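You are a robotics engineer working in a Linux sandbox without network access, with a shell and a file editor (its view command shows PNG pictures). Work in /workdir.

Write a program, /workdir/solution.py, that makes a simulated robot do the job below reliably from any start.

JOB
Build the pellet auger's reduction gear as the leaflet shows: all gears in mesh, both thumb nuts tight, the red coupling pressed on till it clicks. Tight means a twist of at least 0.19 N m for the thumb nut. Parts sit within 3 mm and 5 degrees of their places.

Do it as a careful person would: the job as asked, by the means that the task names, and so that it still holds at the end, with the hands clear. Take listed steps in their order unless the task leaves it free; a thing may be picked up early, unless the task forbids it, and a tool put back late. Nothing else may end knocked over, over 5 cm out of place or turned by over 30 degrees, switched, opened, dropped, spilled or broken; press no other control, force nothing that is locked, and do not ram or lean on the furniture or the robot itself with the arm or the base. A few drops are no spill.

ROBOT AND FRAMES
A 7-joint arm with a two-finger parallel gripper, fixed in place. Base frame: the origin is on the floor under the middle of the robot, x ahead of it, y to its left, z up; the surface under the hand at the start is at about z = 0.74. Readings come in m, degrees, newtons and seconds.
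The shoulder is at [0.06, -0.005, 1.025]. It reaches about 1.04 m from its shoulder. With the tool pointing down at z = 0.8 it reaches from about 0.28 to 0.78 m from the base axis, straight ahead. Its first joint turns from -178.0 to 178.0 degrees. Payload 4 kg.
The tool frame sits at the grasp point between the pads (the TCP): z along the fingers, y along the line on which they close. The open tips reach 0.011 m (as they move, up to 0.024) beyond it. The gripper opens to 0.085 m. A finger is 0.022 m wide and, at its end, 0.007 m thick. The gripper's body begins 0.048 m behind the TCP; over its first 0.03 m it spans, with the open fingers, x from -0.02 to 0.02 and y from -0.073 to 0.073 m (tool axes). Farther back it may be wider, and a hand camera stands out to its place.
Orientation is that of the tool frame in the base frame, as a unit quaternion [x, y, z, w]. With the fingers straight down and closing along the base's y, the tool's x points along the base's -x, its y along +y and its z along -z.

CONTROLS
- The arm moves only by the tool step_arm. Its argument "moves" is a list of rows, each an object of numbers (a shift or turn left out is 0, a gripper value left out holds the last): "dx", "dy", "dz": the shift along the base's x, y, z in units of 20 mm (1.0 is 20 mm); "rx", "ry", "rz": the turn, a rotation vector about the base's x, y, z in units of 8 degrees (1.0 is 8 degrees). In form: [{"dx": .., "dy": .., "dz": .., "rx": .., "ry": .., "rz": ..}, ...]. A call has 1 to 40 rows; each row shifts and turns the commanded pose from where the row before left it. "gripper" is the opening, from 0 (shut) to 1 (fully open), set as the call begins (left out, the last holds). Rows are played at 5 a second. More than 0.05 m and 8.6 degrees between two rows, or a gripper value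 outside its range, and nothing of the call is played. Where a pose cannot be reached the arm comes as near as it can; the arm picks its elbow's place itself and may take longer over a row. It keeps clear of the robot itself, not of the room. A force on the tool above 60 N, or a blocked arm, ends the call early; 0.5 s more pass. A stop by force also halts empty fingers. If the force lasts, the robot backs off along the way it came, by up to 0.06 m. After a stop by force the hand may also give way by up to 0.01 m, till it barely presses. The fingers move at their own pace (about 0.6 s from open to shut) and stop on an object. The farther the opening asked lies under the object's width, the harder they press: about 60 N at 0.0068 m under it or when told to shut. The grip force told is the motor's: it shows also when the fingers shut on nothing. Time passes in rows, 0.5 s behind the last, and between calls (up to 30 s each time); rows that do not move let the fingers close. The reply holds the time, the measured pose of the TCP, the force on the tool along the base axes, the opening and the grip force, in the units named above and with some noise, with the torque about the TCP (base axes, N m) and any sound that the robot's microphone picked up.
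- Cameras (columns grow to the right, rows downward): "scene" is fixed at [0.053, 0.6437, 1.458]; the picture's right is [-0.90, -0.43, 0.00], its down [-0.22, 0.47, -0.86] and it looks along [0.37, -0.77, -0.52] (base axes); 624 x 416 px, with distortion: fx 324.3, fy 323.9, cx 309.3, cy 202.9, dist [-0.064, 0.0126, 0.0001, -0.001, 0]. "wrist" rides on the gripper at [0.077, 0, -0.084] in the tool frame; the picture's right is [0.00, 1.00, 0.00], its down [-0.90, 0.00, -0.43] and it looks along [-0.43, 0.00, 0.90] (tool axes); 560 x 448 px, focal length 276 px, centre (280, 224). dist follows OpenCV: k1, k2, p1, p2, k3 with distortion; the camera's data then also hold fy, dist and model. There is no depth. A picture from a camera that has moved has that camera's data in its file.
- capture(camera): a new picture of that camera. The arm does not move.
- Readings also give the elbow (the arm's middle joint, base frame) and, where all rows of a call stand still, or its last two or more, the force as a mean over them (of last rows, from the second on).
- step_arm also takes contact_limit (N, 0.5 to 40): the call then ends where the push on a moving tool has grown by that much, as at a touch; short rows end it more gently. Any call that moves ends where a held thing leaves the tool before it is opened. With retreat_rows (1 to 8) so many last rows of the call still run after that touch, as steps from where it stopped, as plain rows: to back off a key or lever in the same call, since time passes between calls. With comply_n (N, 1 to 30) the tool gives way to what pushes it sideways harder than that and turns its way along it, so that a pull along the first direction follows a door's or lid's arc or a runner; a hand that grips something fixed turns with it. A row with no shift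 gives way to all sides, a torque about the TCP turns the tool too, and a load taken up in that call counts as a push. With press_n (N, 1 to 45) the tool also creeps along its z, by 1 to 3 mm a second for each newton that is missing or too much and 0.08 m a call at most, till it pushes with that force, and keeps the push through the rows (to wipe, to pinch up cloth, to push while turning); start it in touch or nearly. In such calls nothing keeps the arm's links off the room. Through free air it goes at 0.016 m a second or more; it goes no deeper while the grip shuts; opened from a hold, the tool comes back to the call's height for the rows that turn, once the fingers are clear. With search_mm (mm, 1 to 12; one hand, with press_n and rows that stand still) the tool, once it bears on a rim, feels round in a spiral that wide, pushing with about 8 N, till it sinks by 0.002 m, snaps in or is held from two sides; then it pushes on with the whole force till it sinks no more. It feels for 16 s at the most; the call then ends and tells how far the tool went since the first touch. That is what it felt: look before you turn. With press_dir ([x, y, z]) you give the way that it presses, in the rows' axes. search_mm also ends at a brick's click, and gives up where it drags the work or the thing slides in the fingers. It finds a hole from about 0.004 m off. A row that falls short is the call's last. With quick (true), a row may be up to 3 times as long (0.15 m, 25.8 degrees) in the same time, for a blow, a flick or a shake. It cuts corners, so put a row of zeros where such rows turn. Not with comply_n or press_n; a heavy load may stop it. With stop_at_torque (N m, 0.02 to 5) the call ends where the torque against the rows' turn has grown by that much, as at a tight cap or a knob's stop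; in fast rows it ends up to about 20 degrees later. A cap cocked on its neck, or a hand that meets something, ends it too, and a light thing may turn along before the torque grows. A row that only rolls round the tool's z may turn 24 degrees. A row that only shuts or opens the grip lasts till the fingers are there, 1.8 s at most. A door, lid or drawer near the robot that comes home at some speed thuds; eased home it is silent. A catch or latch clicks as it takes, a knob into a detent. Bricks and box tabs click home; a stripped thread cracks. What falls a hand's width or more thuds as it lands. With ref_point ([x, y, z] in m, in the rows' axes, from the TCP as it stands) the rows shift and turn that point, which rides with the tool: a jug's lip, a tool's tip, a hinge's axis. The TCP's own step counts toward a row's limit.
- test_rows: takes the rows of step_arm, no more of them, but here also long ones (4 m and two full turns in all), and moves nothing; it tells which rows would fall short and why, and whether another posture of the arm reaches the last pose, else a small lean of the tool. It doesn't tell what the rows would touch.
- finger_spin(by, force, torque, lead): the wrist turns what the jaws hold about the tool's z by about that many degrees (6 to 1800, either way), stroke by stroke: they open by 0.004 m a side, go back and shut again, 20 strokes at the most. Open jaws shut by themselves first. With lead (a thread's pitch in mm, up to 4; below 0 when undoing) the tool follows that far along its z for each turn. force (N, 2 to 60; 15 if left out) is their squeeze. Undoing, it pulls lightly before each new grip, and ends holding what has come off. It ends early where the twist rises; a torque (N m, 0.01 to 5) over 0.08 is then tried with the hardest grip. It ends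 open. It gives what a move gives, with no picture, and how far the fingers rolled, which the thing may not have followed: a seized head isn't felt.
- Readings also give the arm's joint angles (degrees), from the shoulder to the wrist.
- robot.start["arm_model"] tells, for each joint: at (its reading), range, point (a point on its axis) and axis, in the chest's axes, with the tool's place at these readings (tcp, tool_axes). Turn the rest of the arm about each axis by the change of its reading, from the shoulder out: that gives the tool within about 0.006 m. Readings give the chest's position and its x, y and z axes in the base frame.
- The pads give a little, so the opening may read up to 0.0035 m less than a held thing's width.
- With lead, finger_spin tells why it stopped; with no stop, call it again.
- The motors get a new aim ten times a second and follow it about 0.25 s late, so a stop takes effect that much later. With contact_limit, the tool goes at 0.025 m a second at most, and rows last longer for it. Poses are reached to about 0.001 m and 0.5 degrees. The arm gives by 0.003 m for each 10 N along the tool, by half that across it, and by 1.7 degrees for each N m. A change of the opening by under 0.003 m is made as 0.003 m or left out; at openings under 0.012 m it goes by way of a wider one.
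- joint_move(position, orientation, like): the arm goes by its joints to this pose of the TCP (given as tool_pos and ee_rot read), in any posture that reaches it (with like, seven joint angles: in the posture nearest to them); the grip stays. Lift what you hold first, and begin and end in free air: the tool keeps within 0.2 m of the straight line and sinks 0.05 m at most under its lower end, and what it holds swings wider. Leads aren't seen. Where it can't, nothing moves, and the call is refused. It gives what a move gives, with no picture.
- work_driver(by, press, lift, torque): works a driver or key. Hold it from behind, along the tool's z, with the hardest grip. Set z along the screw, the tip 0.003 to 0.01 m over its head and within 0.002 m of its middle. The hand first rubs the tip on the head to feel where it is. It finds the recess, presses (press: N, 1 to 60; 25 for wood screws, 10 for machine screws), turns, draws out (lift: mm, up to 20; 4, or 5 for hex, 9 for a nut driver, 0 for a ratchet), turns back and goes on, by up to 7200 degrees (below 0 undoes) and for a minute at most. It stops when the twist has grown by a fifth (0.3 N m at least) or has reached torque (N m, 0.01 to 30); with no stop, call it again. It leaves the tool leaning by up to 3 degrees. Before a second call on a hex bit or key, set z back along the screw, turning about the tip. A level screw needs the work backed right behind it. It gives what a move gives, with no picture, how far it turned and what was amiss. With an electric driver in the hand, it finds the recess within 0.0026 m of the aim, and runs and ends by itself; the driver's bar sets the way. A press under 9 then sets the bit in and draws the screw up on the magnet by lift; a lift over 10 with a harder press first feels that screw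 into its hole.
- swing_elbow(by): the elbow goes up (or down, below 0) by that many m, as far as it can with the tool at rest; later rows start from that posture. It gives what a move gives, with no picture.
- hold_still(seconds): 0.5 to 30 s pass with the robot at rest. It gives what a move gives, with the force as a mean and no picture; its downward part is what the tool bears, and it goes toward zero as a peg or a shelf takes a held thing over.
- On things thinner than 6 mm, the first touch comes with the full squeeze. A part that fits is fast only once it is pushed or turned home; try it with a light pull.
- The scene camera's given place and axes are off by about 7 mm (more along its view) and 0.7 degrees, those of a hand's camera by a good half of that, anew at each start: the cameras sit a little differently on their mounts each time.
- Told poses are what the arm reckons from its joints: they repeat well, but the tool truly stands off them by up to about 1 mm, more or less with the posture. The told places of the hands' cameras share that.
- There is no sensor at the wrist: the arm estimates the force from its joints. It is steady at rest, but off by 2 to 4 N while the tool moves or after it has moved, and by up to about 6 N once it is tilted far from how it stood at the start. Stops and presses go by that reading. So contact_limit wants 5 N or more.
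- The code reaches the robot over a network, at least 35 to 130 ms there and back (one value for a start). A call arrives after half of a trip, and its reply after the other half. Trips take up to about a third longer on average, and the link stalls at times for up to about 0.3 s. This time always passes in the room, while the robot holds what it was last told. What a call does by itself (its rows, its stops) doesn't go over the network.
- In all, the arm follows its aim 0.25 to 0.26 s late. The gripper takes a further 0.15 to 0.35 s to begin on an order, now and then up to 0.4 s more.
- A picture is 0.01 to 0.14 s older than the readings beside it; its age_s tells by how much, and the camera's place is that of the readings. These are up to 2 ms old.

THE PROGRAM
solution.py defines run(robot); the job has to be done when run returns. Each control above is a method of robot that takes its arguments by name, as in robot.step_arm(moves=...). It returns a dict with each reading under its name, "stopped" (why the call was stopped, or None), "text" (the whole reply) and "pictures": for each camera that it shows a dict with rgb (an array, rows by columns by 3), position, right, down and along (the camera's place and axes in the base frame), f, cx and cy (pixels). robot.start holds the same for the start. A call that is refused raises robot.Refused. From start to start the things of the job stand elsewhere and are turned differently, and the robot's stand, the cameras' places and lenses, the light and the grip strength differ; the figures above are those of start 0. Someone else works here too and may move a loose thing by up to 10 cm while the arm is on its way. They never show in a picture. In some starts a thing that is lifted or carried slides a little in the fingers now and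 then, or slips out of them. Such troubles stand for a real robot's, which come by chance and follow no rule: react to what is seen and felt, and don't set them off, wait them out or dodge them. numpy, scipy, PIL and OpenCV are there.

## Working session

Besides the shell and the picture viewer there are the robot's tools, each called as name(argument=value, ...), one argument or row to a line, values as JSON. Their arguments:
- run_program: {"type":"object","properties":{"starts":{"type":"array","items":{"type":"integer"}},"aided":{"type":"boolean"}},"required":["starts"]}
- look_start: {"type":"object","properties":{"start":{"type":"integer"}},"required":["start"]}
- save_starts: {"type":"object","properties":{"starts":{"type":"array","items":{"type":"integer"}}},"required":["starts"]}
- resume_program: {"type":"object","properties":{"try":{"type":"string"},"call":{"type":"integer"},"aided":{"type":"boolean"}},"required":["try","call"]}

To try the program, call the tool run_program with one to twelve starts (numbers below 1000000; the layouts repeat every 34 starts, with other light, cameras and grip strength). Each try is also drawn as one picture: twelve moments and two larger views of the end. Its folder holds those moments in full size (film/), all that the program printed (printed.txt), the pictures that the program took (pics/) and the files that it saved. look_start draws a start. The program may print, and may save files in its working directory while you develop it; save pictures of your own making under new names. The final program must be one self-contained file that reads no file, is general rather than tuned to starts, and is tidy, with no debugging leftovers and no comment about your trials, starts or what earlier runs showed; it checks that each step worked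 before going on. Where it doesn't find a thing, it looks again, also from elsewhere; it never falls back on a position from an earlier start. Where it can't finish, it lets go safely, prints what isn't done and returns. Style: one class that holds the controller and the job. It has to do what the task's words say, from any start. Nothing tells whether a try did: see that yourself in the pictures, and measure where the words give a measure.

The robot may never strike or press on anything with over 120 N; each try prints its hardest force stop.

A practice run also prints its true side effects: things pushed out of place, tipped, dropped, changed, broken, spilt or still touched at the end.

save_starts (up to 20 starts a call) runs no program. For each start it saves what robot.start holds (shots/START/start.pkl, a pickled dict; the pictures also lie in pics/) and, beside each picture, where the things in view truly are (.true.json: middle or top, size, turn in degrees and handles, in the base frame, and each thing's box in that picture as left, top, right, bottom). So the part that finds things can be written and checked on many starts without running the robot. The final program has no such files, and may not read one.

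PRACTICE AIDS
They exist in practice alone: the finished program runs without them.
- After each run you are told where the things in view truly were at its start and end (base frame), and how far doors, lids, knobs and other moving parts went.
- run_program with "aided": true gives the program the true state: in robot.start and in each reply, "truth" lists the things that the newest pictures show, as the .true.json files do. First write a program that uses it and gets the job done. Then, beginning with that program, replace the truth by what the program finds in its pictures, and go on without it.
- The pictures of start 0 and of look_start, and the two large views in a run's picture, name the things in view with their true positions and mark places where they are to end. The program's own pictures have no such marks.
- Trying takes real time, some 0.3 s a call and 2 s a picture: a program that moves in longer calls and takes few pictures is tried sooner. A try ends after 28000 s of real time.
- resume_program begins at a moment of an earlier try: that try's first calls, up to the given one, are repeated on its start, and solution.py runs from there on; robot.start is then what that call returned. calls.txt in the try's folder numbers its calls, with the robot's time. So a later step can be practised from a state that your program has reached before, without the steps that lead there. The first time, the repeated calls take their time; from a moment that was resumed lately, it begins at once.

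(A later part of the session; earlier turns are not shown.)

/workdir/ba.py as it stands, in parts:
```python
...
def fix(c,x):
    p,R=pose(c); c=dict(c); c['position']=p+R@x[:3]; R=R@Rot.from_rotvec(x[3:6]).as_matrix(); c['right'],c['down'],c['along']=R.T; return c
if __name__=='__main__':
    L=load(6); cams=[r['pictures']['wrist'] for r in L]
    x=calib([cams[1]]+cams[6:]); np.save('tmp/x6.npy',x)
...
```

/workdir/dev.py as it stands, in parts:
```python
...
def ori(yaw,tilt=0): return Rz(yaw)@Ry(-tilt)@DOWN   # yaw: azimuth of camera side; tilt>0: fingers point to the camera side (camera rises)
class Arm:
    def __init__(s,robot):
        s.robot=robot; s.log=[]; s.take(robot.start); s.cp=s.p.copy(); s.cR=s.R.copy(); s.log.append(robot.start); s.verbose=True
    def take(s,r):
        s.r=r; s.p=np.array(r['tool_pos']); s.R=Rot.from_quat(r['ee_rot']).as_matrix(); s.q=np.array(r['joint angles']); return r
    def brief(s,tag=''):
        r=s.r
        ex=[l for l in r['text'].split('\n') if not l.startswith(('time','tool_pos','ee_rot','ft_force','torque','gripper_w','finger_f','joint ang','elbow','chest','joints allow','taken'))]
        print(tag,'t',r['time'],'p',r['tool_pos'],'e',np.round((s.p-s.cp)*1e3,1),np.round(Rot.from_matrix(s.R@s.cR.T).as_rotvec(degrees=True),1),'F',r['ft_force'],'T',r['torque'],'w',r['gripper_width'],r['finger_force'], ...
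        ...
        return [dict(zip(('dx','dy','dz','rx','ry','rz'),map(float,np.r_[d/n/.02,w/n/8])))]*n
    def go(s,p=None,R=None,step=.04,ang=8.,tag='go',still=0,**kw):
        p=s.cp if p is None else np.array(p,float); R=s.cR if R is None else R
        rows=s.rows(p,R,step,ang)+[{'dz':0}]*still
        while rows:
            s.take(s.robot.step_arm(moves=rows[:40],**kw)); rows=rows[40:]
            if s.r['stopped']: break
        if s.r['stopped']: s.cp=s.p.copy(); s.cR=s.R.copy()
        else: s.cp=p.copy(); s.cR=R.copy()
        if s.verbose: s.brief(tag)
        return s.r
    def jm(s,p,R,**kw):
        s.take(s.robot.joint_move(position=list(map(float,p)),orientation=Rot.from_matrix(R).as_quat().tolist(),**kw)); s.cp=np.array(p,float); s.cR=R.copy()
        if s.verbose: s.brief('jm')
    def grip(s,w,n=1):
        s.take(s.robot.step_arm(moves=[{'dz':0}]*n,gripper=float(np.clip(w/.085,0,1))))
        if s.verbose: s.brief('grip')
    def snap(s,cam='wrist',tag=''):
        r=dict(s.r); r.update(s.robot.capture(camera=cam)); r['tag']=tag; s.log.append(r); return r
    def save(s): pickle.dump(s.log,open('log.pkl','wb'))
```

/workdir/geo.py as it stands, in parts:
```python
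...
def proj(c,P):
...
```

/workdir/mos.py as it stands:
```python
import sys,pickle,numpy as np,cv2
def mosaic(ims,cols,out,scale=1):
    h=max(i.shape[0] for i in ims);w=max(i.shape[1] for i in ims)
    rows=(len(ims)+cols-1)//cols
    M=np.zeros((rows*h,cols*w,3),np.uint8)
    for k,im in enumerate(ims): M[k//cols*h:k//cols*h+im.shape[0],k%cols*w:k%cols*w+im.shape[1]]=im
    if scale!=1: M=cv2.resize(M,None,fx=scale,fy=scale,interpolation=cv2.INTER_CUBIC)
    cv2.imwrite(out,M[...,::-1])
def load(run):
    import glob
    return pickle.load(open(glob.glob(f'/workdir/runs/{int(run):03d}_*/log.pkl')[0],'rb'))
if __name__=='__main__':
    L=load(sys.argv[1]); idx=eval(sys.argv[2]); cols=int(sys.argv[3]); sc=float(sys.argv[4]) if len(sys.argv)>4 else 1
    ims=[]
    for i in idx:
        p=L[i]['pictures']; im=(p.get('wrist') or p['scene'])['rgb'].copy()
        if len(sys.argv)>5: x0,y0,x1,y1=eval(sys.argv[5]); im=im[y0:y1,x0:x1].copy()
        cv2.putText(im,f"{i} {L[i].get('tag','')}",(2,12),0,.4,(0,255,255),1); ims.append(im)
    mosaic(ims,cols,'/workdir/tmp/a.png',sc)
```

View /workdir/tmp/a.png

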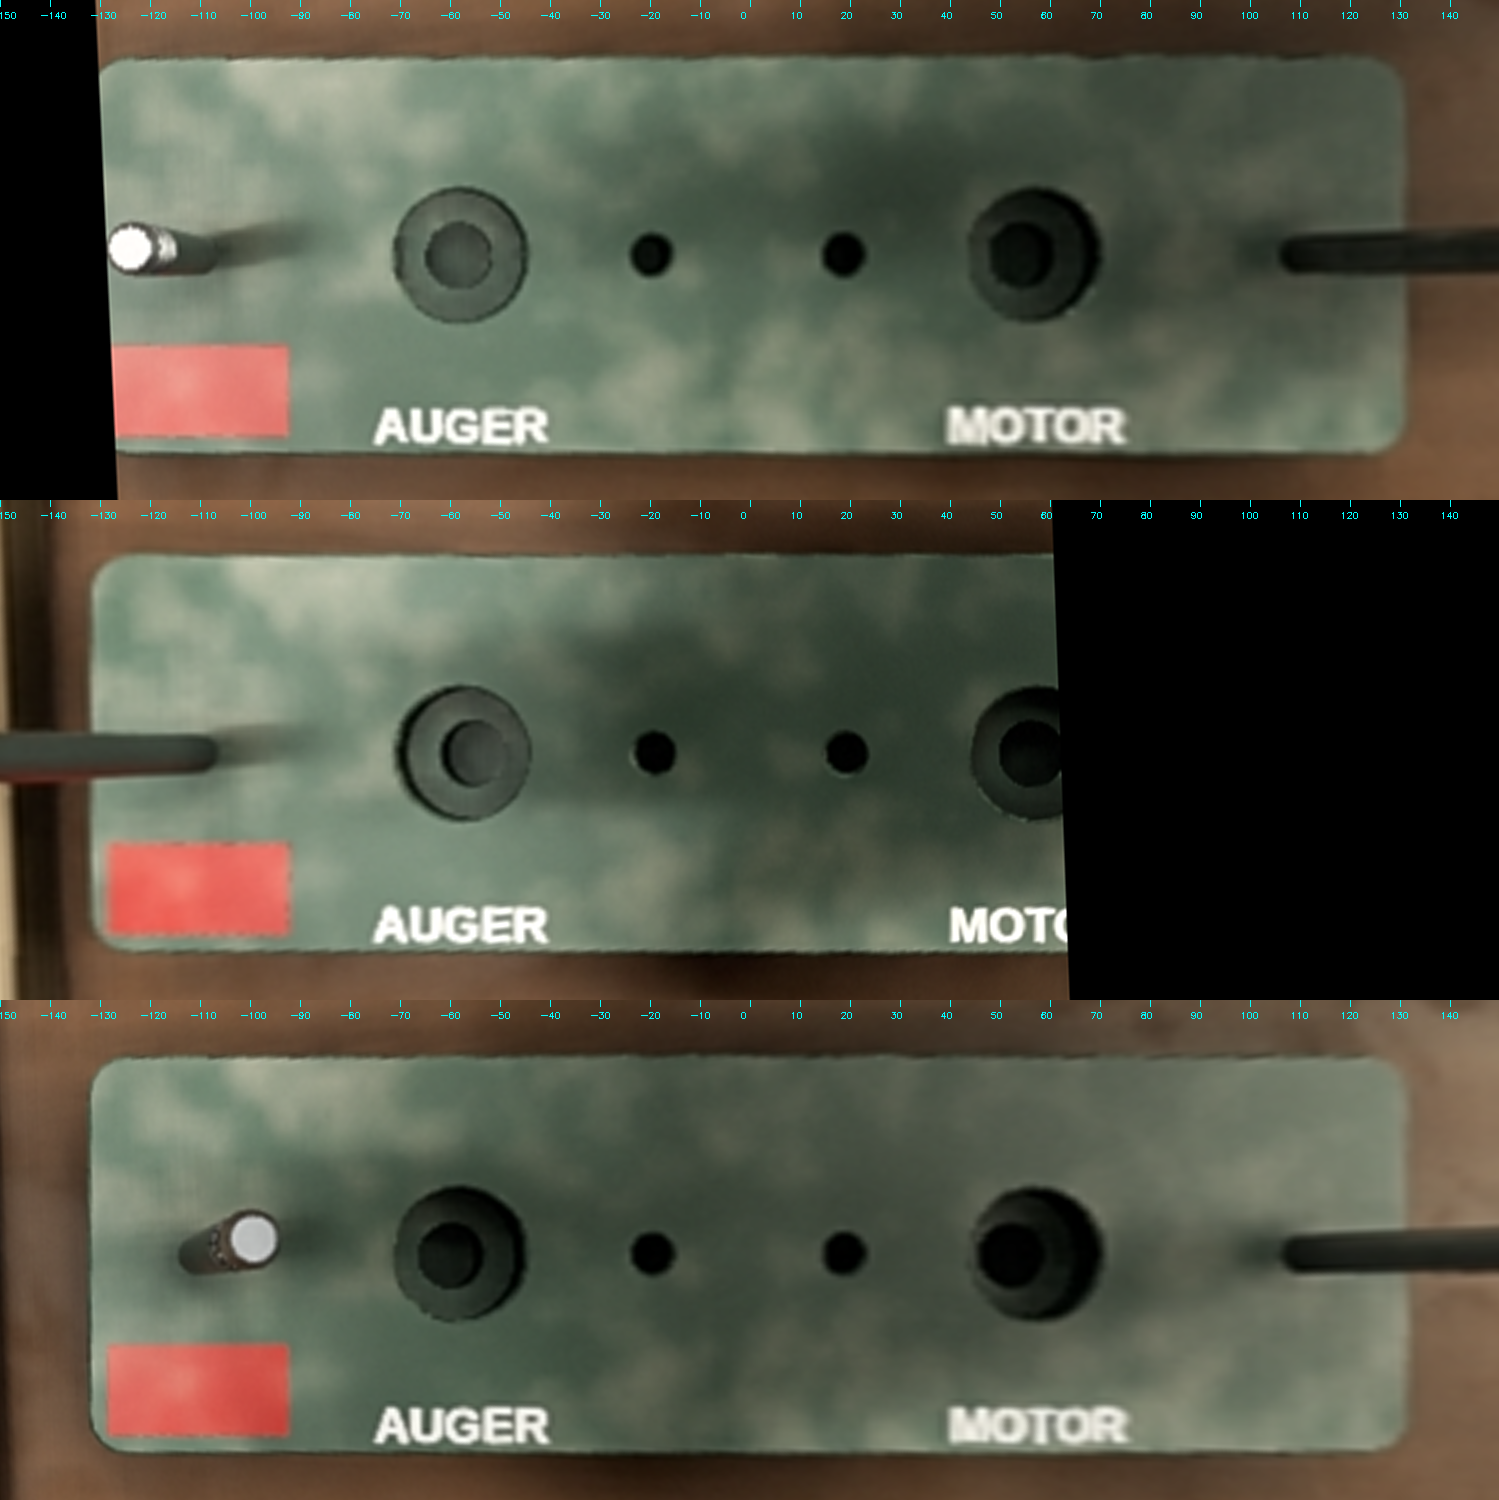

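```bash
cd /workdir
python3 - <<'E'
s=open('/workdir/dev.py').read()
a=s.index("    def go(s"); b=s.index("    def jm(")
s=s[:a]+'''    def go(s,p=None,R=None,step=.04,ang=8.,tag='go',still=0,fine=False,**kw):
        p=s.cp if p is None else np.array(p,float); R=s.cR if R is None else R
        for it in range(4 if fine else 1):
            s.cp,s.cR=s.p,s.R
            rows=s.rows(p,R,step,ang)+[{'dz':0}]*max(still,2*fine)
            while rows:
                s.take(s.robot.step_arm(moves=rows[:40],**kw)); rows=rows[40:]
                if s.r['stopped']: break
            s.cp=p.copy(); s.cR=R.copy()
            if s.verbose: s.brief(tag)
            if s.r['stopped'] or np.linalg.norm(s.p-p)<.0003: break
        return s.r
    def call(s,tag,name='step_arm',**kw):
        s.take(getattr(s.robot,name)(**kw)); s.brief(tag); return s.r
    def dz(s,d,n=None,tag='dz',**kw):
        n=n or max(1,int(np.ceil(abs(d)/.01))); return s.call(tag,moves=[{'dz':d/n/.02}]*n,**kw)
'''+s[b:]
s=s.replace("s.log.append(robot.start); s.verbose=True","s.verbose=True")
open('/workdir/dev.py','w').write(s)
E
cat > exp.py <<'E'
from dev import *
B=np.array([.5342,.096]); BY=-91.9
def bp(x,z): return np.r_[B+x*np.array([np.cos(np.radians(BY)),np.sin(np.radians(BY))]),z]
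def tip(w):
    s=-.0932+w/2/.05715; return .011+.05715*(np.sqrt(1-s*s)-.7593)-.0005
SAFE=.90
def over(A,xy,yaw,z=SAFE,**kw):
    if A.p[2]<SAFE-.01: A.go([*A.p[:2],SAFE],A.R,tag='up')
    A.go([xy[0],xy[1],z],ori(yaw),tag='over',**kw)
def pick(A,xy,ztip,w,yaw,pre=.012):
    over(A,xy,yaw,gripper=min(1,(w+pre)/.085))
    z=ztip+tip(w)
    A.go([xy[0],xy[1],z+.012],fine=True,tag='near'); A.go([xy[0],xy[1],z],step=.004,tag='down',still=1)
    A.grip(0); A.dz(.02,5,'lift'); A.go([xy[0],xy[1],SAFE],tag='lifted'); A.snap(tag='held')
E
cat > solution.py <<'E'
import sys,os,time; sys.path.insert(0,'/workdir')
from exp import *
def run(robot):
    A=Arm(robot); t0=time.time()
    try:
        A.jm([.47,.1,1.0],ori(0),like=[10,20,0,90,0,70,0])
        for w in (0,.026,.057):
            A.go([.46,.1,.79],ori(0),gripper=w/.085,fine=True)
            A.dz(-.04,40,'touch',contact_limit=5); A.call('still','hold_still',seconds=.5); A.dz(.02)
        pick(A,[.457,.268],.756,.026,0)
        over(A,bp(-.0575,0),-92)
        A.go(bp(-.0575,.756+tip(.026)+.004+.004),fine=True); A.snap(tag='pre')
        A.dz(-.012,12,'ins',contact_limit=5); A.call('still','hold_still',seconds=.5); A.snap(tag='in')
        A.call('search',moves=[{'dz':0}]*2,press_n=8,search_mm=3); A.snap(tag='in')
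        A.grip(.034); A.snap(tag='rel'); A.dz(.03); A.grip(0)
        A.dz(-.04,40,'touch',contact_limit=5); A.call('still','hold_still',seconds=.5)
        A.call('press',moves=[{'dz':0}]*5,press_n=25);A.dz(.03); A.snap(tag='after')
        pick(A,[.520,.287],.809-.022,.008,0,pre=.02)
        over(A,bp(-.0192,0),-92)
        A.go(bp(-.0192,.756+.035+tip(.008)+.004),fine=True); A.snap(tag='pre')
        A.dz(-.02,20,'ins',contact_limit=5); A.call('still','hold_still',seconds=.5); A.snap(tag='in')
        A.call('search',moves=[{'dz':0}]*2,press_n=12,search_mm=3); A.snap(tag='in')
        A.grip(.024); A.dz(.04); A.snap(tag='after')
    finally: A.save(); print(time.time()-t0)
E
cat > show.sh <<'E'
#!/bin/bash
cat /workdir/runs/$(printf %03d $1)_*/printed.txt | cut -c1-${2:-260}
E
chmod +x show.sh
```

```text
(no output)
```

run_program(
  starts=[2],
  aided=true,
)

```text
start 2: the program ran to its end; ended at 145 s after 76 calls; force stops 0; side effects: none; picture: runs/007_start2/film.png
truly, at the start (base frame, m): gear base middle [0.535, 0.096, 0.779], turned -92.0 degrees; sealed bearing middle [0.421, 0.025, 0.752], turned 124.0 degrees; sealed bearing middle [0.457, 0.268, 0.756], turned 50.0 degrees; axle pin middle [0.52, 0.287, 0.78], turned -90.0 degrees; double gear middle [0.451, 0.531, 0.753], turned -28.0 degrees; short spacer middle [0.627, 0.188, 0.746], turned -19.0 degrees; long spacer middle [0.407, 0.255, 0.772], turned -123.0 degrees; sealed bearing middle [0.373, 0.137, 0.754], turned 131.0 degrees; sealed bearing middle [0.348, -0.095, 0.744], turned 168.0 degrees; axle pin middle [0.509, -0.193, 0.78], turned -89.0 degrees; double gear middle [0.649, 0.035, 0.753], turned -42.0 degrees; short spacer middle [0.597, -0.106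, 0.746], turned -64.0 degrees; long spacer middle [0.522, -0.395, 0.76], turned -9.0 degrees; brass gear wheel middle [0.336, 0.414, 0.778], turned 143.0 degrees; motor pinion middle [0.489, -0.422, 0.753], turned -177.0 degrees; bearing plate middle [0.395, 0.07, 0.745], turned -90.0 degrees
truly, at the end (base frame, m): gear base middle [0.535, 0.096, 0.779], turned -92.0 degrees; sealed bearing middle [0.421, 0.025, 0.752], turned 124.0 degrees; sealed bearing middle [0.537, 0.154, 0.755], turned -43.0 degrees; axle pin middle [0.535, 0.116, 0.775], turned -173.0 degrees; double gear middle [0.451, 0.531, 0.753], turned -28.0 degrees; short spacer middle [0.627, 0.188, 0.746], turned -19.0 degrees; long spacer middle [0.407, 0.255, 0.772], turned -123.0 degrees; sealed bearing middle [0.373, 0.137, 0.754], turned 131.0 degrees; sealed bearing middle [0.348, -0.095, 0.744], turned 168.0 degrees; axle pin middle [0.509, -0.193, 0.78], turned -89.0 degrees; double gear middle [0.649, 0.035, 0.753], turned -42.0 degrees; long spacer middle [0.522, -0.395, 0.76], turned -9.0 degrees; brass gear wheel middle [0.336, 0.414, 0.778], turned 143.0 degrees; motor pinion middle [0.489, -0.422, 0.753], turned -177.0 degrees; bearing plate middle [0.395, 0.07, 0.745], turned -90.0 degrees; thumb nut middle [0.355, 0.236, 0.748], turned -151.0 degrees
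 2.5] T [0.04, 0.19, 0.16] w 0.028 0.1 q7 -28.0 mean force: [1.36, -0.6, 2.44]
down t 107.4 p [0.5202, 0.2872, 0.8116] e [0.2 0.2 0.4] [-0.3 -0.2 -0.2] F [1.5, -0.6, 1.3] T [-0.02, 0.24, 0.33] w 0.028 0.0 q7 -28.7 
grip t 108.8 p [0.5202, 0.2871, 0.8116] e [0.2 0.1 0.4] [-0.3 -0.2 -0.2] F [1.4, -0.2, 1.5] T [-0.07, 0.24, 0.3] w 0.0077 55.3 q7 -28.7 mean force: [1.54, -0.39, 1.48]
lift t 110.3 p [0.5205, 0.287, 0.8317] e [ 0.5  0.  20.5] [-0.3 -0.3 -0.2] F [1.9, 0.0, -0.1] T [-0.15, 0.29, 0.08] w 0.0077 55.7 q7 -28.9 
lifted t 111.3 p [0.5193, 0.2868, 0.9003] e [-0.7 -0.2  0.3] [ 0.1  0.1 -0.2] F [0.4, 0.1, 0.4] T [-0.07, 0.1, 0.09] w 0.0077 55.6 q7 -29.0 
over t 114.3 p [0.5352, 0.1153, 0.9001] e [0.4 0.1 0.1] [0.1 0.1 0.3] F [0.3, -0.9, 0.1] T [-0.04, 0.08, 0.18] w 0.0077 55.6 q7 -89.0 
go t 115.9 p [0.5346, 0.115, 0.8191] e [-0.2 -0.2 -0.1] [ 0.   0.  -0.1] F [1.8, -2.4, 0.2] T [0.28, 0.34, 0.27] w 0.0077 55.3 q7 -85.9 mean force: [1.77, -2.19, -0.42]
go t 117.0 p [0.5356, 0.1158, 0.8194] e [0.8 0.6 0.2] [ 0.   0.  -0.1] F [1.8, -2.7, -0.1] T [0.18, 0.31, 0.22] w 0.0077 55.6 q7 -86.1 mean force: [1.69, -2.45, 0.16]
go t 118.2 p [0.5341, 0.1149, 0.8186] e [-0.7 -0.3 -0.6] [ 0.   0.  -0.1] F [1.5, -2.2, 0.3] T [0.24, 0.37, 0.22] w 0.0077 56.2 q7 -85.9 mean force: [1.66, -2.36, 0.33]
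go t 119.3 p [0.5351, 0.1154, 0.8199] e [0.3 0.2 0.7] [ 0.   0.  -0.1] F [1.4, -2.4, 0.6] T [0.24, 0.24, 0.19] w 0.0077 55.2 q7 -86.0 mean force: [1.48, -2.53, 0.47]
ins t 123.6 p [0.5352, 0.1151, 0.8055] e [  0.4  -0.1 -13.7] [0.  0.  0.4] F [1.3, -2.2, 0.2] T [0.09, 0.3, 0.24] w 0.0077 55.9 q7 -85.0 stopped in row 18: the force on the tool changed by as much as was asked; the commanded pose now lies on the row's line, as far along as the tool got
still t 124.6 p [0.5352, 0.1152, 0.8055] e [  0.4   0.  -13.7] [0.  0.  0.4] F [1.4, -2.2, 0.0] T [0.11, 0.3, 0.24] w 0.0077 54.9 q7 -85.0 mean force: [1.29, -2.18, 0.17]
search t 141.8 p [0.5349, 0.1155, 0.8051] e [  0.1   0.3 -14.1] [-0.4 -0.2 -0.9] F [0.0, -4.4, 9.2] T [-0.31, 0.02, 0.1] w 0.0077 55.4 q7 -86.4 mean force: [-1.38, -1.28, 8.11] | the tool went since the first touch: [-0.0004, 0.0004, -0.0005]
grip t 143.5 p [0.5349, 0.1155, 0.8051] e [  0.1   0.3 -14.1] [-0.4 -0.2 -0.9] F [0.0, -0.1, 0.2] T [-0.11, 0.04, 0.16] w 0.0245 0.0 q7 -86.4 mean force: [-0.01, -0.11, 0.37]
dz t 145.0 p [0.533, 0.1183, 0.8407] e [-1.8  3.1 21.5] [0.  0.  0.1] F [0.9, 0.6, -0.1] T [-0.17, 0.13, -0.02] w 0.0245 0.1 q7 -87.1 
149.93268704414368
```

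```bash
cd /workdir; ./show.sh 7 | head -62; python3 mos.py 7 "range(11)" 4 1.2 "(100,100,460,400)"
```

```text
jm t 7.9 p [0.4701, 0.1, 0.9997] e [ 0.1  0.  -0.3] [0.  0.2 0.2] F [-0.5, -0.7, 0.8] T [0.01, -0.11, 0.12] w 0.0851 0.2 q7 -10.2 
go t 10.0 p [0.4589, 0.0997, 0.7901] e [-1.1 -0.3  0.1] [-0.1 -0.1 -0.3] F [0.6, 1.2, 0.4] T [-0.4, 0.09, 0.19] w 0.0 44.9 q7 -7.7 mean force: [0.41, 1.01, -0.27]
go t 11.2 p [0.4606, 0.1009, 0.7894] e [ 0.6  0.9 -0.6] [-0.1 -0.1  0.2] F [0.6, 0.5, 1.2] T [-0.2, 0.16, 0.13] w 0.0 45.1 q7 -7.4 mean force: [0.55, 0.48, 1.09]
go t 12.3 p [0.4603, 0.0992, 0.7906] e [ 0.3 -0.8  0.6] [ 0.2  0.  -0.2] F [1.1, 0.4, 0.4] T [-0.17, 0.22, 0.19] w 0.0 44.8 q7 -7.1 mean force: [0.8, 0.51, 0.43]
go t 13.5 p [0.4601, 0.1005, 0.7896] e [ 0.1  0.5 -0.4] [ 0.2  0.  -0.2] F [0.6, 0.3, 0.1] T [-0.09, 0.1, 0.22] w 0.0 45.2 q7 -7.3 mean force: [0.59, 0.38, 0.01]
touch t 20.1 p [0.4604, 0.1, 0.7641] e [  0.4   0.  -25.9] [ 0.2  0.  -0.2] F [1.2, -0.6, 0.1] T [-0.05, 0.25, 0.25] w 0.0 45.2 q7 -6.8 stopped in row 30: the force on the tool changed by as much as was asked; the commanded pose now lies on the row's line, as 
still t 21.2 p [0.4604, 0.1, 0.7641] e [  0.4   0.  -25.9] [ 0.2  0.  -0.2] F [1.0, -0.6, -0.2] T [-0.05, 0.26, 0.25] w 0.0 44.9 q7 -6.8 mean force: [1.12, -0.66, -0.16]
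dz t 22.2 p [0.4593, 0.1004, 0.784] e [-0.7  0.4 -6. ] [ 0.2  0.  -0.1] F [0.4, 0.1, -0.4] T [-0.05, 0.28, -0.04] w 0.0 44.7 q7 -7.2 
go t 23.3 p [0.4605, 0.0998, 0.7901] e [ 0.5 -0.2  0.1] [-0.2 -0.3  0.2] F [0.2, 0.2, -0.9] T [-0.03, 0.07, 0.02] w 0.0259 0.1 q7 -7.5 mean force: [0.15, 0.2, -0.76]
go t 24.6 p [0.4605, 0.0998, 0.7899] e [ 0.5 -0.2 -0.1] [-0.1  0.5  0.2] F [-0.3, -0.1, -1.0] T [-0.05, -0.07, 0.07] w 0.0259 0.0 q7 -7.3 mean force: [-0.36, -0.04, -0.99]
go t 25.8 p [0.4599, 0.1004, 0.7901] e [-0.1  0.4  0.1] [ 0.2  0.1 -0.3] F [-0.2, 0.7, -1.1] T [-0.1, 0.04, 0.12] w 0.0259 0.1 q7 -7.4 mean force: [-0.22, 0.65, -1.07]
go t 26.9 p [0.4599, 0.1001, 0.7898] e [-0.1  0.1 -0.2] [-0.2 -0.3  0.3] F [-0.7, 0.2, -1.5] T [-0.06, 0.02, 0.19] w 0.0259 0.0 q7 -7.6 mean force: [-0.79, 0.27, -1.38]
touch t 33.0 p [0.4596, 0.1, 0.7642] e [ -0.4   0.  -25.8] [-0.2 -0.2  0.3] F [0.2, -1.1, 1.0] T [0.11, 0.17, 0.27] w 0.0259 0.1 q7 -7.1 stopped in row 28: the force on the tool changed by as much as was asked; the commanded pose now lies on the row's line, as
still t 34.1 p [0.4598, 0.1001, 0.7642] e [ -0.2   0.1 -25.8] [-0.2 -0.3  0.3] F [0.2, -1.0, 0.5] T [0.1, 0.16, 0.27] w 0.0259 0.1 q7 -7.1 mean force: [0.25, -1.0, 0.57]
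dz t 35.1 p [0.4598, 0.0999, 0.7836] e [-0.2 -0.1 -6.4] [-0.2 -0.3  0.3] F [-0.3, -0.8, 0.0] T [0.03, -0.05, -0.02] w 0.0259 0.0 q7 -7.5 
go t 36.2 p [0.4599, 0.1, 0.7903] e [-0.1  0.   0.3] [ 0.2  0.  -0.2] F [-0.5, -0.5, -0.1] T [0.01, 0.03, -0.02] w 0.0567 0.0 q7 -7.4 mean force: [-0.4, -0.65, 0.08]
go t 37.5 p [0.4598, 0.1, 0.7902] e [-0.2  0.   0.2] [ 0.2  0.1 -0.2] F [-0.4, -0.6, 0.0] T [0.04, 0.04, -0.03] w 0.0567 0.1 q7 -7.4 mean force: [-0.47, -0.61, 0.02]
touch t 44.5 p [0.4602, 0.0998, 0.7598] e [  0.2  -0.2 -30.2] [ 0.2  0.  -0.2] F [-0.1, -0.7, 2.0] T [0.04, 0.0, 0.23] w 0.0567 0.2 q7 -6.9 stopped in row 32: the force on the tool changed by as much as was asked; the commanded pose now lies on the row's line,
still t 45.5 p [0.4602, 0.0998, 0.7598] e [  0.2  -0.2 -30.2] [ 0.2  0.  -0.2] F [-0.3, -0.8, 1.9] T [0.04, -0.02, 0.23] w 0.0567 0.5 q7 -6.9 mean force: [-0.16, -0.81, 1.89]
dz t 46.5 p [0.4597, 0.1002, 0.7799] e [ -0.3   0.2 -10.1] [ 0.2  0.  -0.2] F [0.7, -0.9, -0.6] T [0.08, 0.07, -0.04] w 0.0567 0.0 q7 -7.3 
up t 48.6 p [0.4602, 0.0997, 0.899] e [ 0.5 -0.5 -1. ] [-0.2  0.2  0. ] F [-0.5, 0.5, 0.5] T [-0.2, -0.06, 0.14] w 0.0567 0.1 q7 -10.0 
over t 50.9 p [0.4572, 0.2678, 0.9012] e [ 0.2 -0.2  1.2] [ 0.1 -0.2  0.2] F [0.9, -2.1, 1.1] T [0.34, 0.17, 0.19] w 0.0381 0.0 q7 -30.7 
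near t 53.2 p [0.4575, 0.2687, 0.7918] e [0.5 0.7 0.1] [-0.2  0.1  0.2] F [1.3, -1.3, -0.1] T [0.14, 0.23, 0.31] w 0.0381 0.1 q7 -29.9 mean force: [1.44, -1.0, -0.85]
near t 54.4 p [0.4567, 0.2682, 0.7915] e [-0.3  0.2 -0.2] [-0.1  0.1 -0.3] F [0.9, -0.8, 0.0] T [0.06, 0.18, 0.12] w 0.0381 0.2 q7 -30.2 mean force: [0.93, -0.68, 0.02]
near t 55.5 p [0.4566, 0.2684, 0.7912] e [-0.4  0.4 -0.5] [ 0.1 -0.2  0.1] F [1.4, -0.3, 0.3] T [-0.07, 0.26, 0.2] w 0.0381 0.1 q7 -29.9 mean force: [1.3, -0.35, 0.26]
near t 56.7 p [0.4574, 0.2675, 0.7924] e [ 0.4 -0.5  0.7] [ 0.1 -0.2  0.1] F [1.3, -0.1, -0.1] T [-0.12, 0.21, 0.14] w 0.0381 0.1 q7 -29.8 mean force: [1.17, -0.1, -0.03]
down t 58.2 p [0.4567, 0.2675, 0.779] e [-0.3 -0.5 -0.7] [-0.3  0.2  0.1] F [-0.2, 0.5, 0.9] T [-0.17, -0.04, 0.24] w 0.0381 0.0 q7 -29.8 
grip t 59.4 p [0.4568, 0.2675, 0.7792] e [-0.2 -0.5 -0.5] [-0.3  0.2  0.1] F [-0.1, 0.5, 1.2] T [-0.18, -0.02, 0.25] w 0.0255 55.7 q7 -29.8 mean force: [-0.25, 0.42, 0.98]
lift t 60.9 p [0.4573, 0.2681, 0.7995] e [ 0.3  0.1 19.8] [-0.2  0.2  0.1] F [-0.9, 1.5, 0.5] T [-0.33, -0.2, 0.05] w 0.0255 55.3 q7 -30.0 
lifted t 62.2 p [0.4564, 0.2682, 0.8998] e [-0.6  0.2 -0.2] [-0.1  0.1 -0.5] F [0.9, -1.2, -0.5] T [0.1, 0.27, 0.07] w 0.0255 55.7 q7 -31.5 
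over t 65.3 p [0.5362, 0.1525, 0.8994] e [ 0.1 -1.  -0.6] [-0.  -0.3  0.2] F [0.0, -0.4, -0.1] T [-0.09, 0.22, 0.03] w 0.0255 55.4 q7 -92.8 
go t 66.8 p [0.5352, 0.1537, 0.7878] e [-0.9  0.2  0.1] [-0.2  0.1 -0.1] F [1.0, 0.8, 1.1] T [-0.22, 0.18, 0.06] w 0.0255 55.9 q7 -88.8 mean force: [1.06, 0.83, 0.49]
go t 68.0 p [0.5368, 0.1534, 0.7881] e [ 0.7 -0.1  0.4] [-0.2  0.1 -0.1] F [0.5, 0.3, 1.1] T [-0.17, 0.07, 0.06] w 0.0255 55.9 q7 -88.8 mean force: [0.76, 0.35, 1.2]
go t 69.1 p [0.5361, 0.1531, 0.7873] e [-0.  -0.4 -0.4] [ 0.5 -0.   0.4] F [0.8, 0.1, 1.5] T [-0.1, 0.14, 0.1] w 0.0255 55.4 q7 -87.5 mean force: [0.7, 0.45, 1.61]
go t 70.3 p [0.5357, 0.1538, 0.7878] e [-0.4  0.3  0.1] [ 0.1 -0.2 -0.1] F [1.2, 0.2, 0.5] T [-0.04, 0.18, 0.06] w 0.0255 56.1 q7 -88.3 mean force: [1.01, 0.51, 0.76]
ins t 72.8 p [0.5362, 0.1537, 0.7819] e [ 0.1  0.2 -5.8] [ 0.1 -0.2 -0.1] F [1.6, 0.1, 1.3] T [-0.05, 0.36, 0.3] w 0.0255 55.6 q7 -88.1 stopped in row 10: the force on the tool changed by as much as was asked; the commanded pose now lies on the row's line, as 
still t 73.9 p [0.5362, 0.1537, 0.7819] e [ 0.1  0.2 -5.8] [ 0.1 -0.2 -0.1] F [1.5, 0.2, 1.4] T [-0.07, 0.4, 0.3] w 0.0255 56.0 q7 -88.1 mean force: [1.47, 0.16, 1.28]
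search t 83.2 p [0.5367, 0.1541, 0.7801] e [ 0.6  0.6 -7.6] [-0.6  0.1  0.4] F [1.5, -1.0, 0.7] T [-0.12, 0.1, 0.12] w 0.0255 55.7 q7 -88.4 mean force: [0.74, -0.02, 8.89] | the tool went since the first touch: [0.0006, 0.0004, -0.0019] | stopped in row 2: it 
grip t 84.4 p [0.5366, 0.1541, 0.78] e [ 0.5  0.6 -7.7] [-0.6  0.1  0.4] F [1.6, -0.8, 0.5] T [-0.05, 0.2, 0.15] w 0.0339 0.0 q7 -88.4 mean force: [1.54, -0.77, 0.58]
dz t 85.6 p [0.5372, 0.1544, 0.81] e [ 1.1  0.9 22.3] [-0.5  0.   0.4] F [1.0, -0.3, 1.4] T [-0.05, 0.04, -0.1] w 0.0339 0.1 q7 -89.6 
grip t 86.8 p [0.5372, 0.1544, 0.8099] e [ 1.1  0.9 22.2] [-0.5  0.   0.4] F [0.7, -0.5, 1.4] T [-0.03, -0.01, -0.11] w 0.0 42.6 q7 -89.6 mean force: [0.81, -0.36, 1.23]
touch t 93.2 p [0.5366, 0.1545, 0.7849] e [ 0.5  1.  -2.8] [-0.6  0.1  0.4] F [1.4, 0.2, 1.7] T [0.01, 0.25, 0.26] w 0.0 42.2 q7 -88.6 stopped in row 29: the force on the tool changed by as much as was asked; the commanded pose now lies on the row's line, as f
still t 94.2 p [0.5366, 0.1544, 0.7849] e [ 0.5  0.9 -2.8] [-0.6  0.   0.4] F [1.2, 0.1, 1.3] T [0.0, 0.23, 0.24] w 0.0 42.0 q7 -88.6 mean force: [1.2, 0.26, 1.23]
press t 96.0 p [0.5368, 0.1541, 0.783] e [ 0.7  0.6 -4.7] [-0.3  0.   0.4] F [-6.7, -2.5, 25.3] T [-0.06, 0.46, 0.21] w 0.0 45.9 q7 -88.2 mean force: [-4.82, -1.85, 19.45]
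dz t 97.1 p [0.5368, 0.1537, 0.8012] e [ 0.7  0.2 13.5] [-0.5  0.2  0.5] F [1.0, 0.0, 0.3] T [-0.16, 0.1, -0.14] w 0.0 42.2 q7 -89.1 
up t 98.3 p [0.537, 0.1542, 0.8994] e [ 0.2  0.5 -0.6] [-0.1  0.1 -0. ] F [-0.2, -0.3, 1.1] T [-0.06, -0.04, 0.09] w 0.0 42.6 q7 -93.2 
over t 101.3 p [0.5196, 0.2872, 0.9] e [-0.4  0.2  0. ] [-0.1 -0.2 -0.1] F [1.8, 0.9, 0.4] T [-0.2, 0.22, 0.02] w 0.028 0.0 q7 -29.1 
near t 102.6 p [0.5207, 0.2877, 0.8238] e [0.7 0.7 0.6] [ 0.2  0.2 -0.1] F [1.0, -1.5, 1.1] T [0.13, 0.12, 0.14] w 0.028 0.1 q7 -28.2 mean force: [1.4, -1.29, 0.56]
near t 103.8 p [0.5196, 0.2866, 0.8229] e [-0.4 -0.4 -0.3] [-0.1 -0.1 -0.1] F [1.2, -0.7, 2.2] T [0.06, 0.19, 0.2] w 0.028 0.0 q7 -28.5 mean force: [1.08, -0.74, 2.0]
near t 104.9 p [0.5203, 0.2864, 0.8228] e [ 0.3 -0.6 -0.4] [0.1 0.1 0.2] F [1.2, -0.7, 2.3] T [0.01, 0.15, 0.19] w 0.028 0.1 q7 -27.9 mean force: [1.09, -0.61, 2.31]
near t 106.1 p [0.5199, 0.2872, 0.8232] e [-0.1  0.2 -0. ] [0.1 0.1 0.2] F [1.4, -0.6, 2.5] T [0.04, 0.19, 0.16] w 0.028 0.1 q7 -28.0 mean force: [1.36, -0.6, 2.44]
down t 107.4 p [0.5202, 0.2872, 0.8116] e [0.2 0.2 0.4] [-0.3 -0.2 -0.2] F [1.5, -0.6, 1.3] T [-0.02, 0.24, 0.33] w 0.028 0.0 q7 -28.7 
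grip t 108.8 p [0.5202, 0.2871, 0.8116] e [0.2 0.1 0.4] [-0.3 -0.2 -0.2] F [1.4, -0.2, 1.5] T [-0.07, 0.24, 0.3] w 0.0077 55.3 q7 -28.7 mean force: [1.54, -0.39, 1.48]
lift t 110.3 p [0.5205, 0.287, 0.8317] e [ 0.5  0.  20.5] [-0.3 -0.3 -0.2] F [1.9, 0.0, -0.1] T [-0.15, 0.29, 0.08] w 0.0077 55.7 q7 -28.9 
lifted t 111.3 p [0.5193, 0.2868, 0.9003] e [-0.7 -0.2  0.3] [ 0.1  0.1 -0.2] F [0.4, 0.1, 0.4] T [-0.07, 0.1, 0.09] w 0.0077 55.6 q7 -29.0 
over t 114.3 p [0.5352, 0.1153, 0.9001] e [0.4 0.1 0.1] [0.1 0.1 0.3] F [0.3, -0.9, 0.1] T [-0.04, 0.08, 0.18] w 0.0077 55.6 q7 -89.0 
go t 115.9 p [0.5346, 0.115, 0.8191] e [-0.2 -0.2 -0.1] [ 0.   0.  -0.1] F [1.8, -2.4, 0.2] T [0.28, 0.34, 0.27] w 0.0077 55.3 q7 -85.9 mean force: [1.77, -2.19, -0.42]
go t 117.0 p [0.5356, 0.1158, 0.8194] e [0.8 0.6 0.2] [ 0.   0.  -0.1] F [1.8, -2.7, -0.1] T [0.18, 0.31, 0.22] w 0.0077 55.6 q7 -86.1 mean force: [1.69, -2.45, 0.16]
go t 118.2 p [0.5341, 0.1149, 0.8186] e [-0.7 -0.3 -0.6] [ 0.   0.  -0.1] F [1.5, -2.2, 0.3] T [0.24, 0.37, 0.22] w 0.0077 56.2 q7 -85.9 mean force: [1.66, -2.36, 0.33]
go t 119.3 p [0.5351, 0.1154, 0.8199] e [0.3 0.2 0.7] [ 0.   0.  -0.1] F [1.4, -2.4, 0.6] T [0.24, 0.24, 0.19] w 0.0077 55.2 q7 -86.0 mean force: [1.48, -2.53, 0.47]
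ins t 123.6 p [0.5352, 0.1151, 0.8055] e [  0.4  -0.1 -13.7] [0.  0.  0.4] F [1.3, -2.2, 0.2] T [0.09, 0.3, 0.24] w 0.0077 55.9 q7 -85.0 stopped in row 18: the force on the tool changed by as much as was asked; the commanded pose now lies on the row's line, as
still t 124.6 p [0.5352, 0.1152, 0.8055] e [  0.4   0.  -13.7] [0.  0.  0.4] F [1.4, -2.2, 0.0] T [0.11, 0.3, 0.24] w 0.0077 54.9 q7 -85.0 mean force: [1.29, -2.18, 0.17]
```

View /workdir/tmp/a.png

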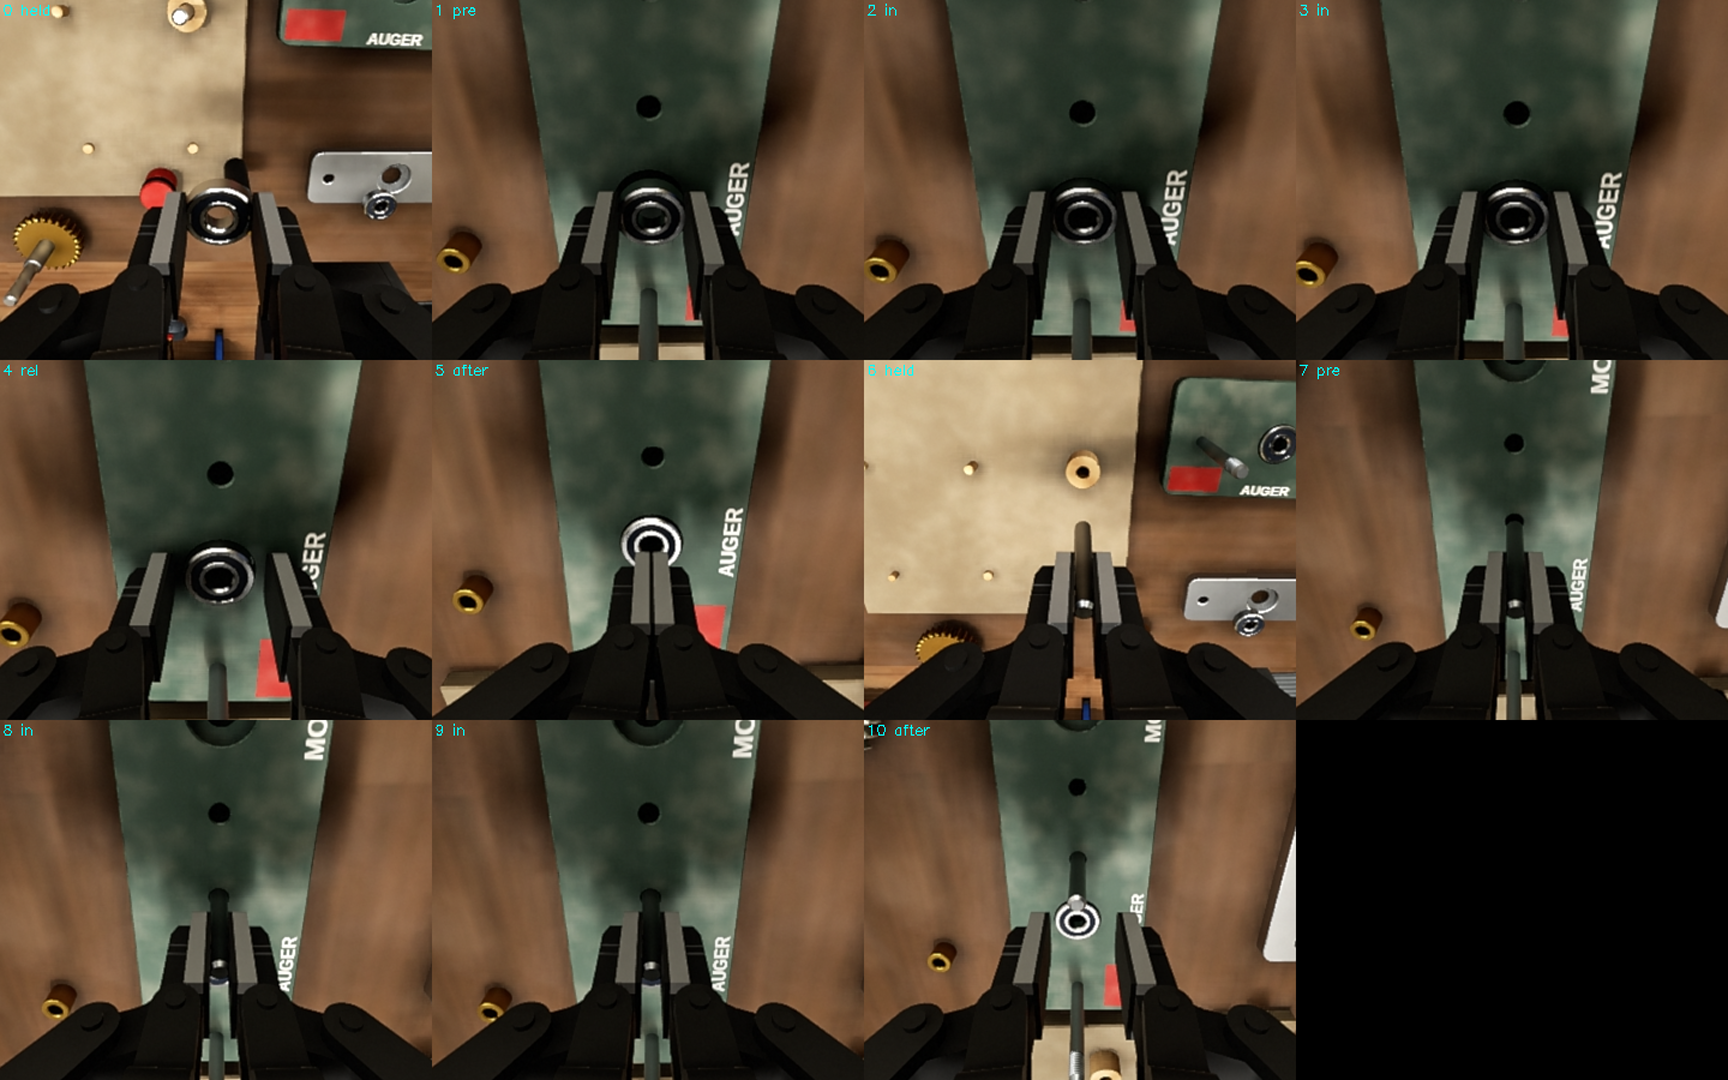

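```bash
cd /workdir
cat > meas.py <<'E'
from ba import *
from scipy.ndimage import map_coordinates
from scipy.optimize import minimize
X6=np.load('/workdir/tmp/x6.npy')
def basis(a):
    u=np.cross(a,[0,0,1.]) if abs(a[2])<.9 else np.cross(a,[0,1.,0]); u/=np.linalg.norm(u); return u,np.cross(a,u)
def side_view(c,P,a,h0,h1,rmax,res=.0001):
    """resample the picture on the plane through the axis that faces the camera"""
    P=np.array(P,float); a=np.array(a,float); v=c['position']-P; u=np.cross(a,v); u/=np.linalg.norm(u)
    r,h=np.meshgrid(np.arange(-rmax,rmax,res),np.arange(h1,h0,-res))
    q=proj(c,P+r[...,None]*u+h[...,None]*a).astype(np.float32)
    im=cv2.remap(c['rgb'],q[...,0],q[...,1],cv2.INTER_CUBIC)
    for z in np.arange(np.ceil(h0/.005)*.005,h1,.005):
        y=int((h1-z)/res); cv2.line(im,(0,y),(12,y),(0,255,255),1); cv2.putText(im,'%d'%round(z*1e3),(14,y+4),0,.4,(0,255,255),1)
    for x in np.arange(-int(rmax/.005)*.005,rmax,.005):
        X=int((x+rmax)/res); cv2.line(im,(X,0),(X,10),(0,255,255),1)
    return im
if __name__=='__main__':
    L=load(6); C=[fix(r['pictures']['wrist'],X6) for r in L]
    a=np.array([.052,-1,0]);a/=np.linalg.norm(a); P=np.array([.489,-.422,.7525])-a*.035
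    mosaic([side_view(C[i],P,a,-.005,.077,.018) for i in (44,45,46)],3,'tmp/a.png')
E
python3 meas.py
cat > solution.py <<'E'
import sys,os,time; sys.path.insert(0,'/workdir')
from exp import *
def touch(A,d,tag='touch'):
    A.dz(-d,int(np.ceil(d/.002)),tag,contact_limit=5)
def run(robot):
    A=Arm(robot); t0=time.time()
    def side(xy,z,tag):
        # oblique look at a standing part
        az=np.degrees(np.arctan2(xy[1],xy[0]-.06))
        A.go([*A.p[:2],SAFE],A.R)
        for t in (-10,-25):
            R=ori(az+90,t); A.go(np.array([*xy,z])+R@[.0,0,-.035]+Rz(az+90)@[.05,0,0],R,still=1,gripper=1); A.snap(tag=tag)
        A.go([*A.p[:2],SAFE],ori(az+45))
    try:
        pick(A,[.348,-.095],.744,.026,0)
        over(A,bp(.0575,0),-92)
        A.go(bp(.0575,.756+tip(.026)+.004+.004),still=1); A.snap(tag='pre')
        touch(A,.012)
        A.call('search',moves=[{'dz':0}]*2,press_n=8,search_mm=3)
        A.grip(.034); A.dz(.03); A.snap(tag='after')
        pick(A,[.509,-.193],.809-.022,.008,0,pre=.02)
        over(A,bp(.0192,0),-92)
        A.go(bp(.0192,.756+.035+tip(.008)+.004),still=1); A.snap(tag='pre')
        touch(A,.02)
        A.grip(.024); A.dz(.04); A.snap(tag='after')
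        # short spacer
        pick(A,[.627,.188],.744,.0145,0)
        over(A,bp(.0192,0),-92)
        A.go(bp(.0192,.803+.004+tip(.0145)+.003),still=1); A.snap(tag='pre')
        touch(A,.018); A.snap(tag='in')
        A.grip(.024); A.snap(tag='rel'); A.dz(.04); A.snap(tag='after')
        # wheel
        over(A,[.336,.414],50); side([.336,.414],.80,'wheel')
        pick(A,[.336,.414],.817-.025,.010,50,pre=.02)
        over(A,bp(-.0575,0),-92)
        A.go(bp(-.0575,.759+.052+tip(.01)+.003),still=1); A.snap(tag='pre')
        touch(A,.016); A.snap(tag='in')
    finally: A.save(); print(time.time()-t0)
E
sed -i 's/A.go(\[xy\[0\],xy\[1\],z+.012\],fine=True,tag=.near.); /A.go([xy[0],xy[1],z+.012],still=1,tag="near"); /' exp.py
```

```text
(no output)
```

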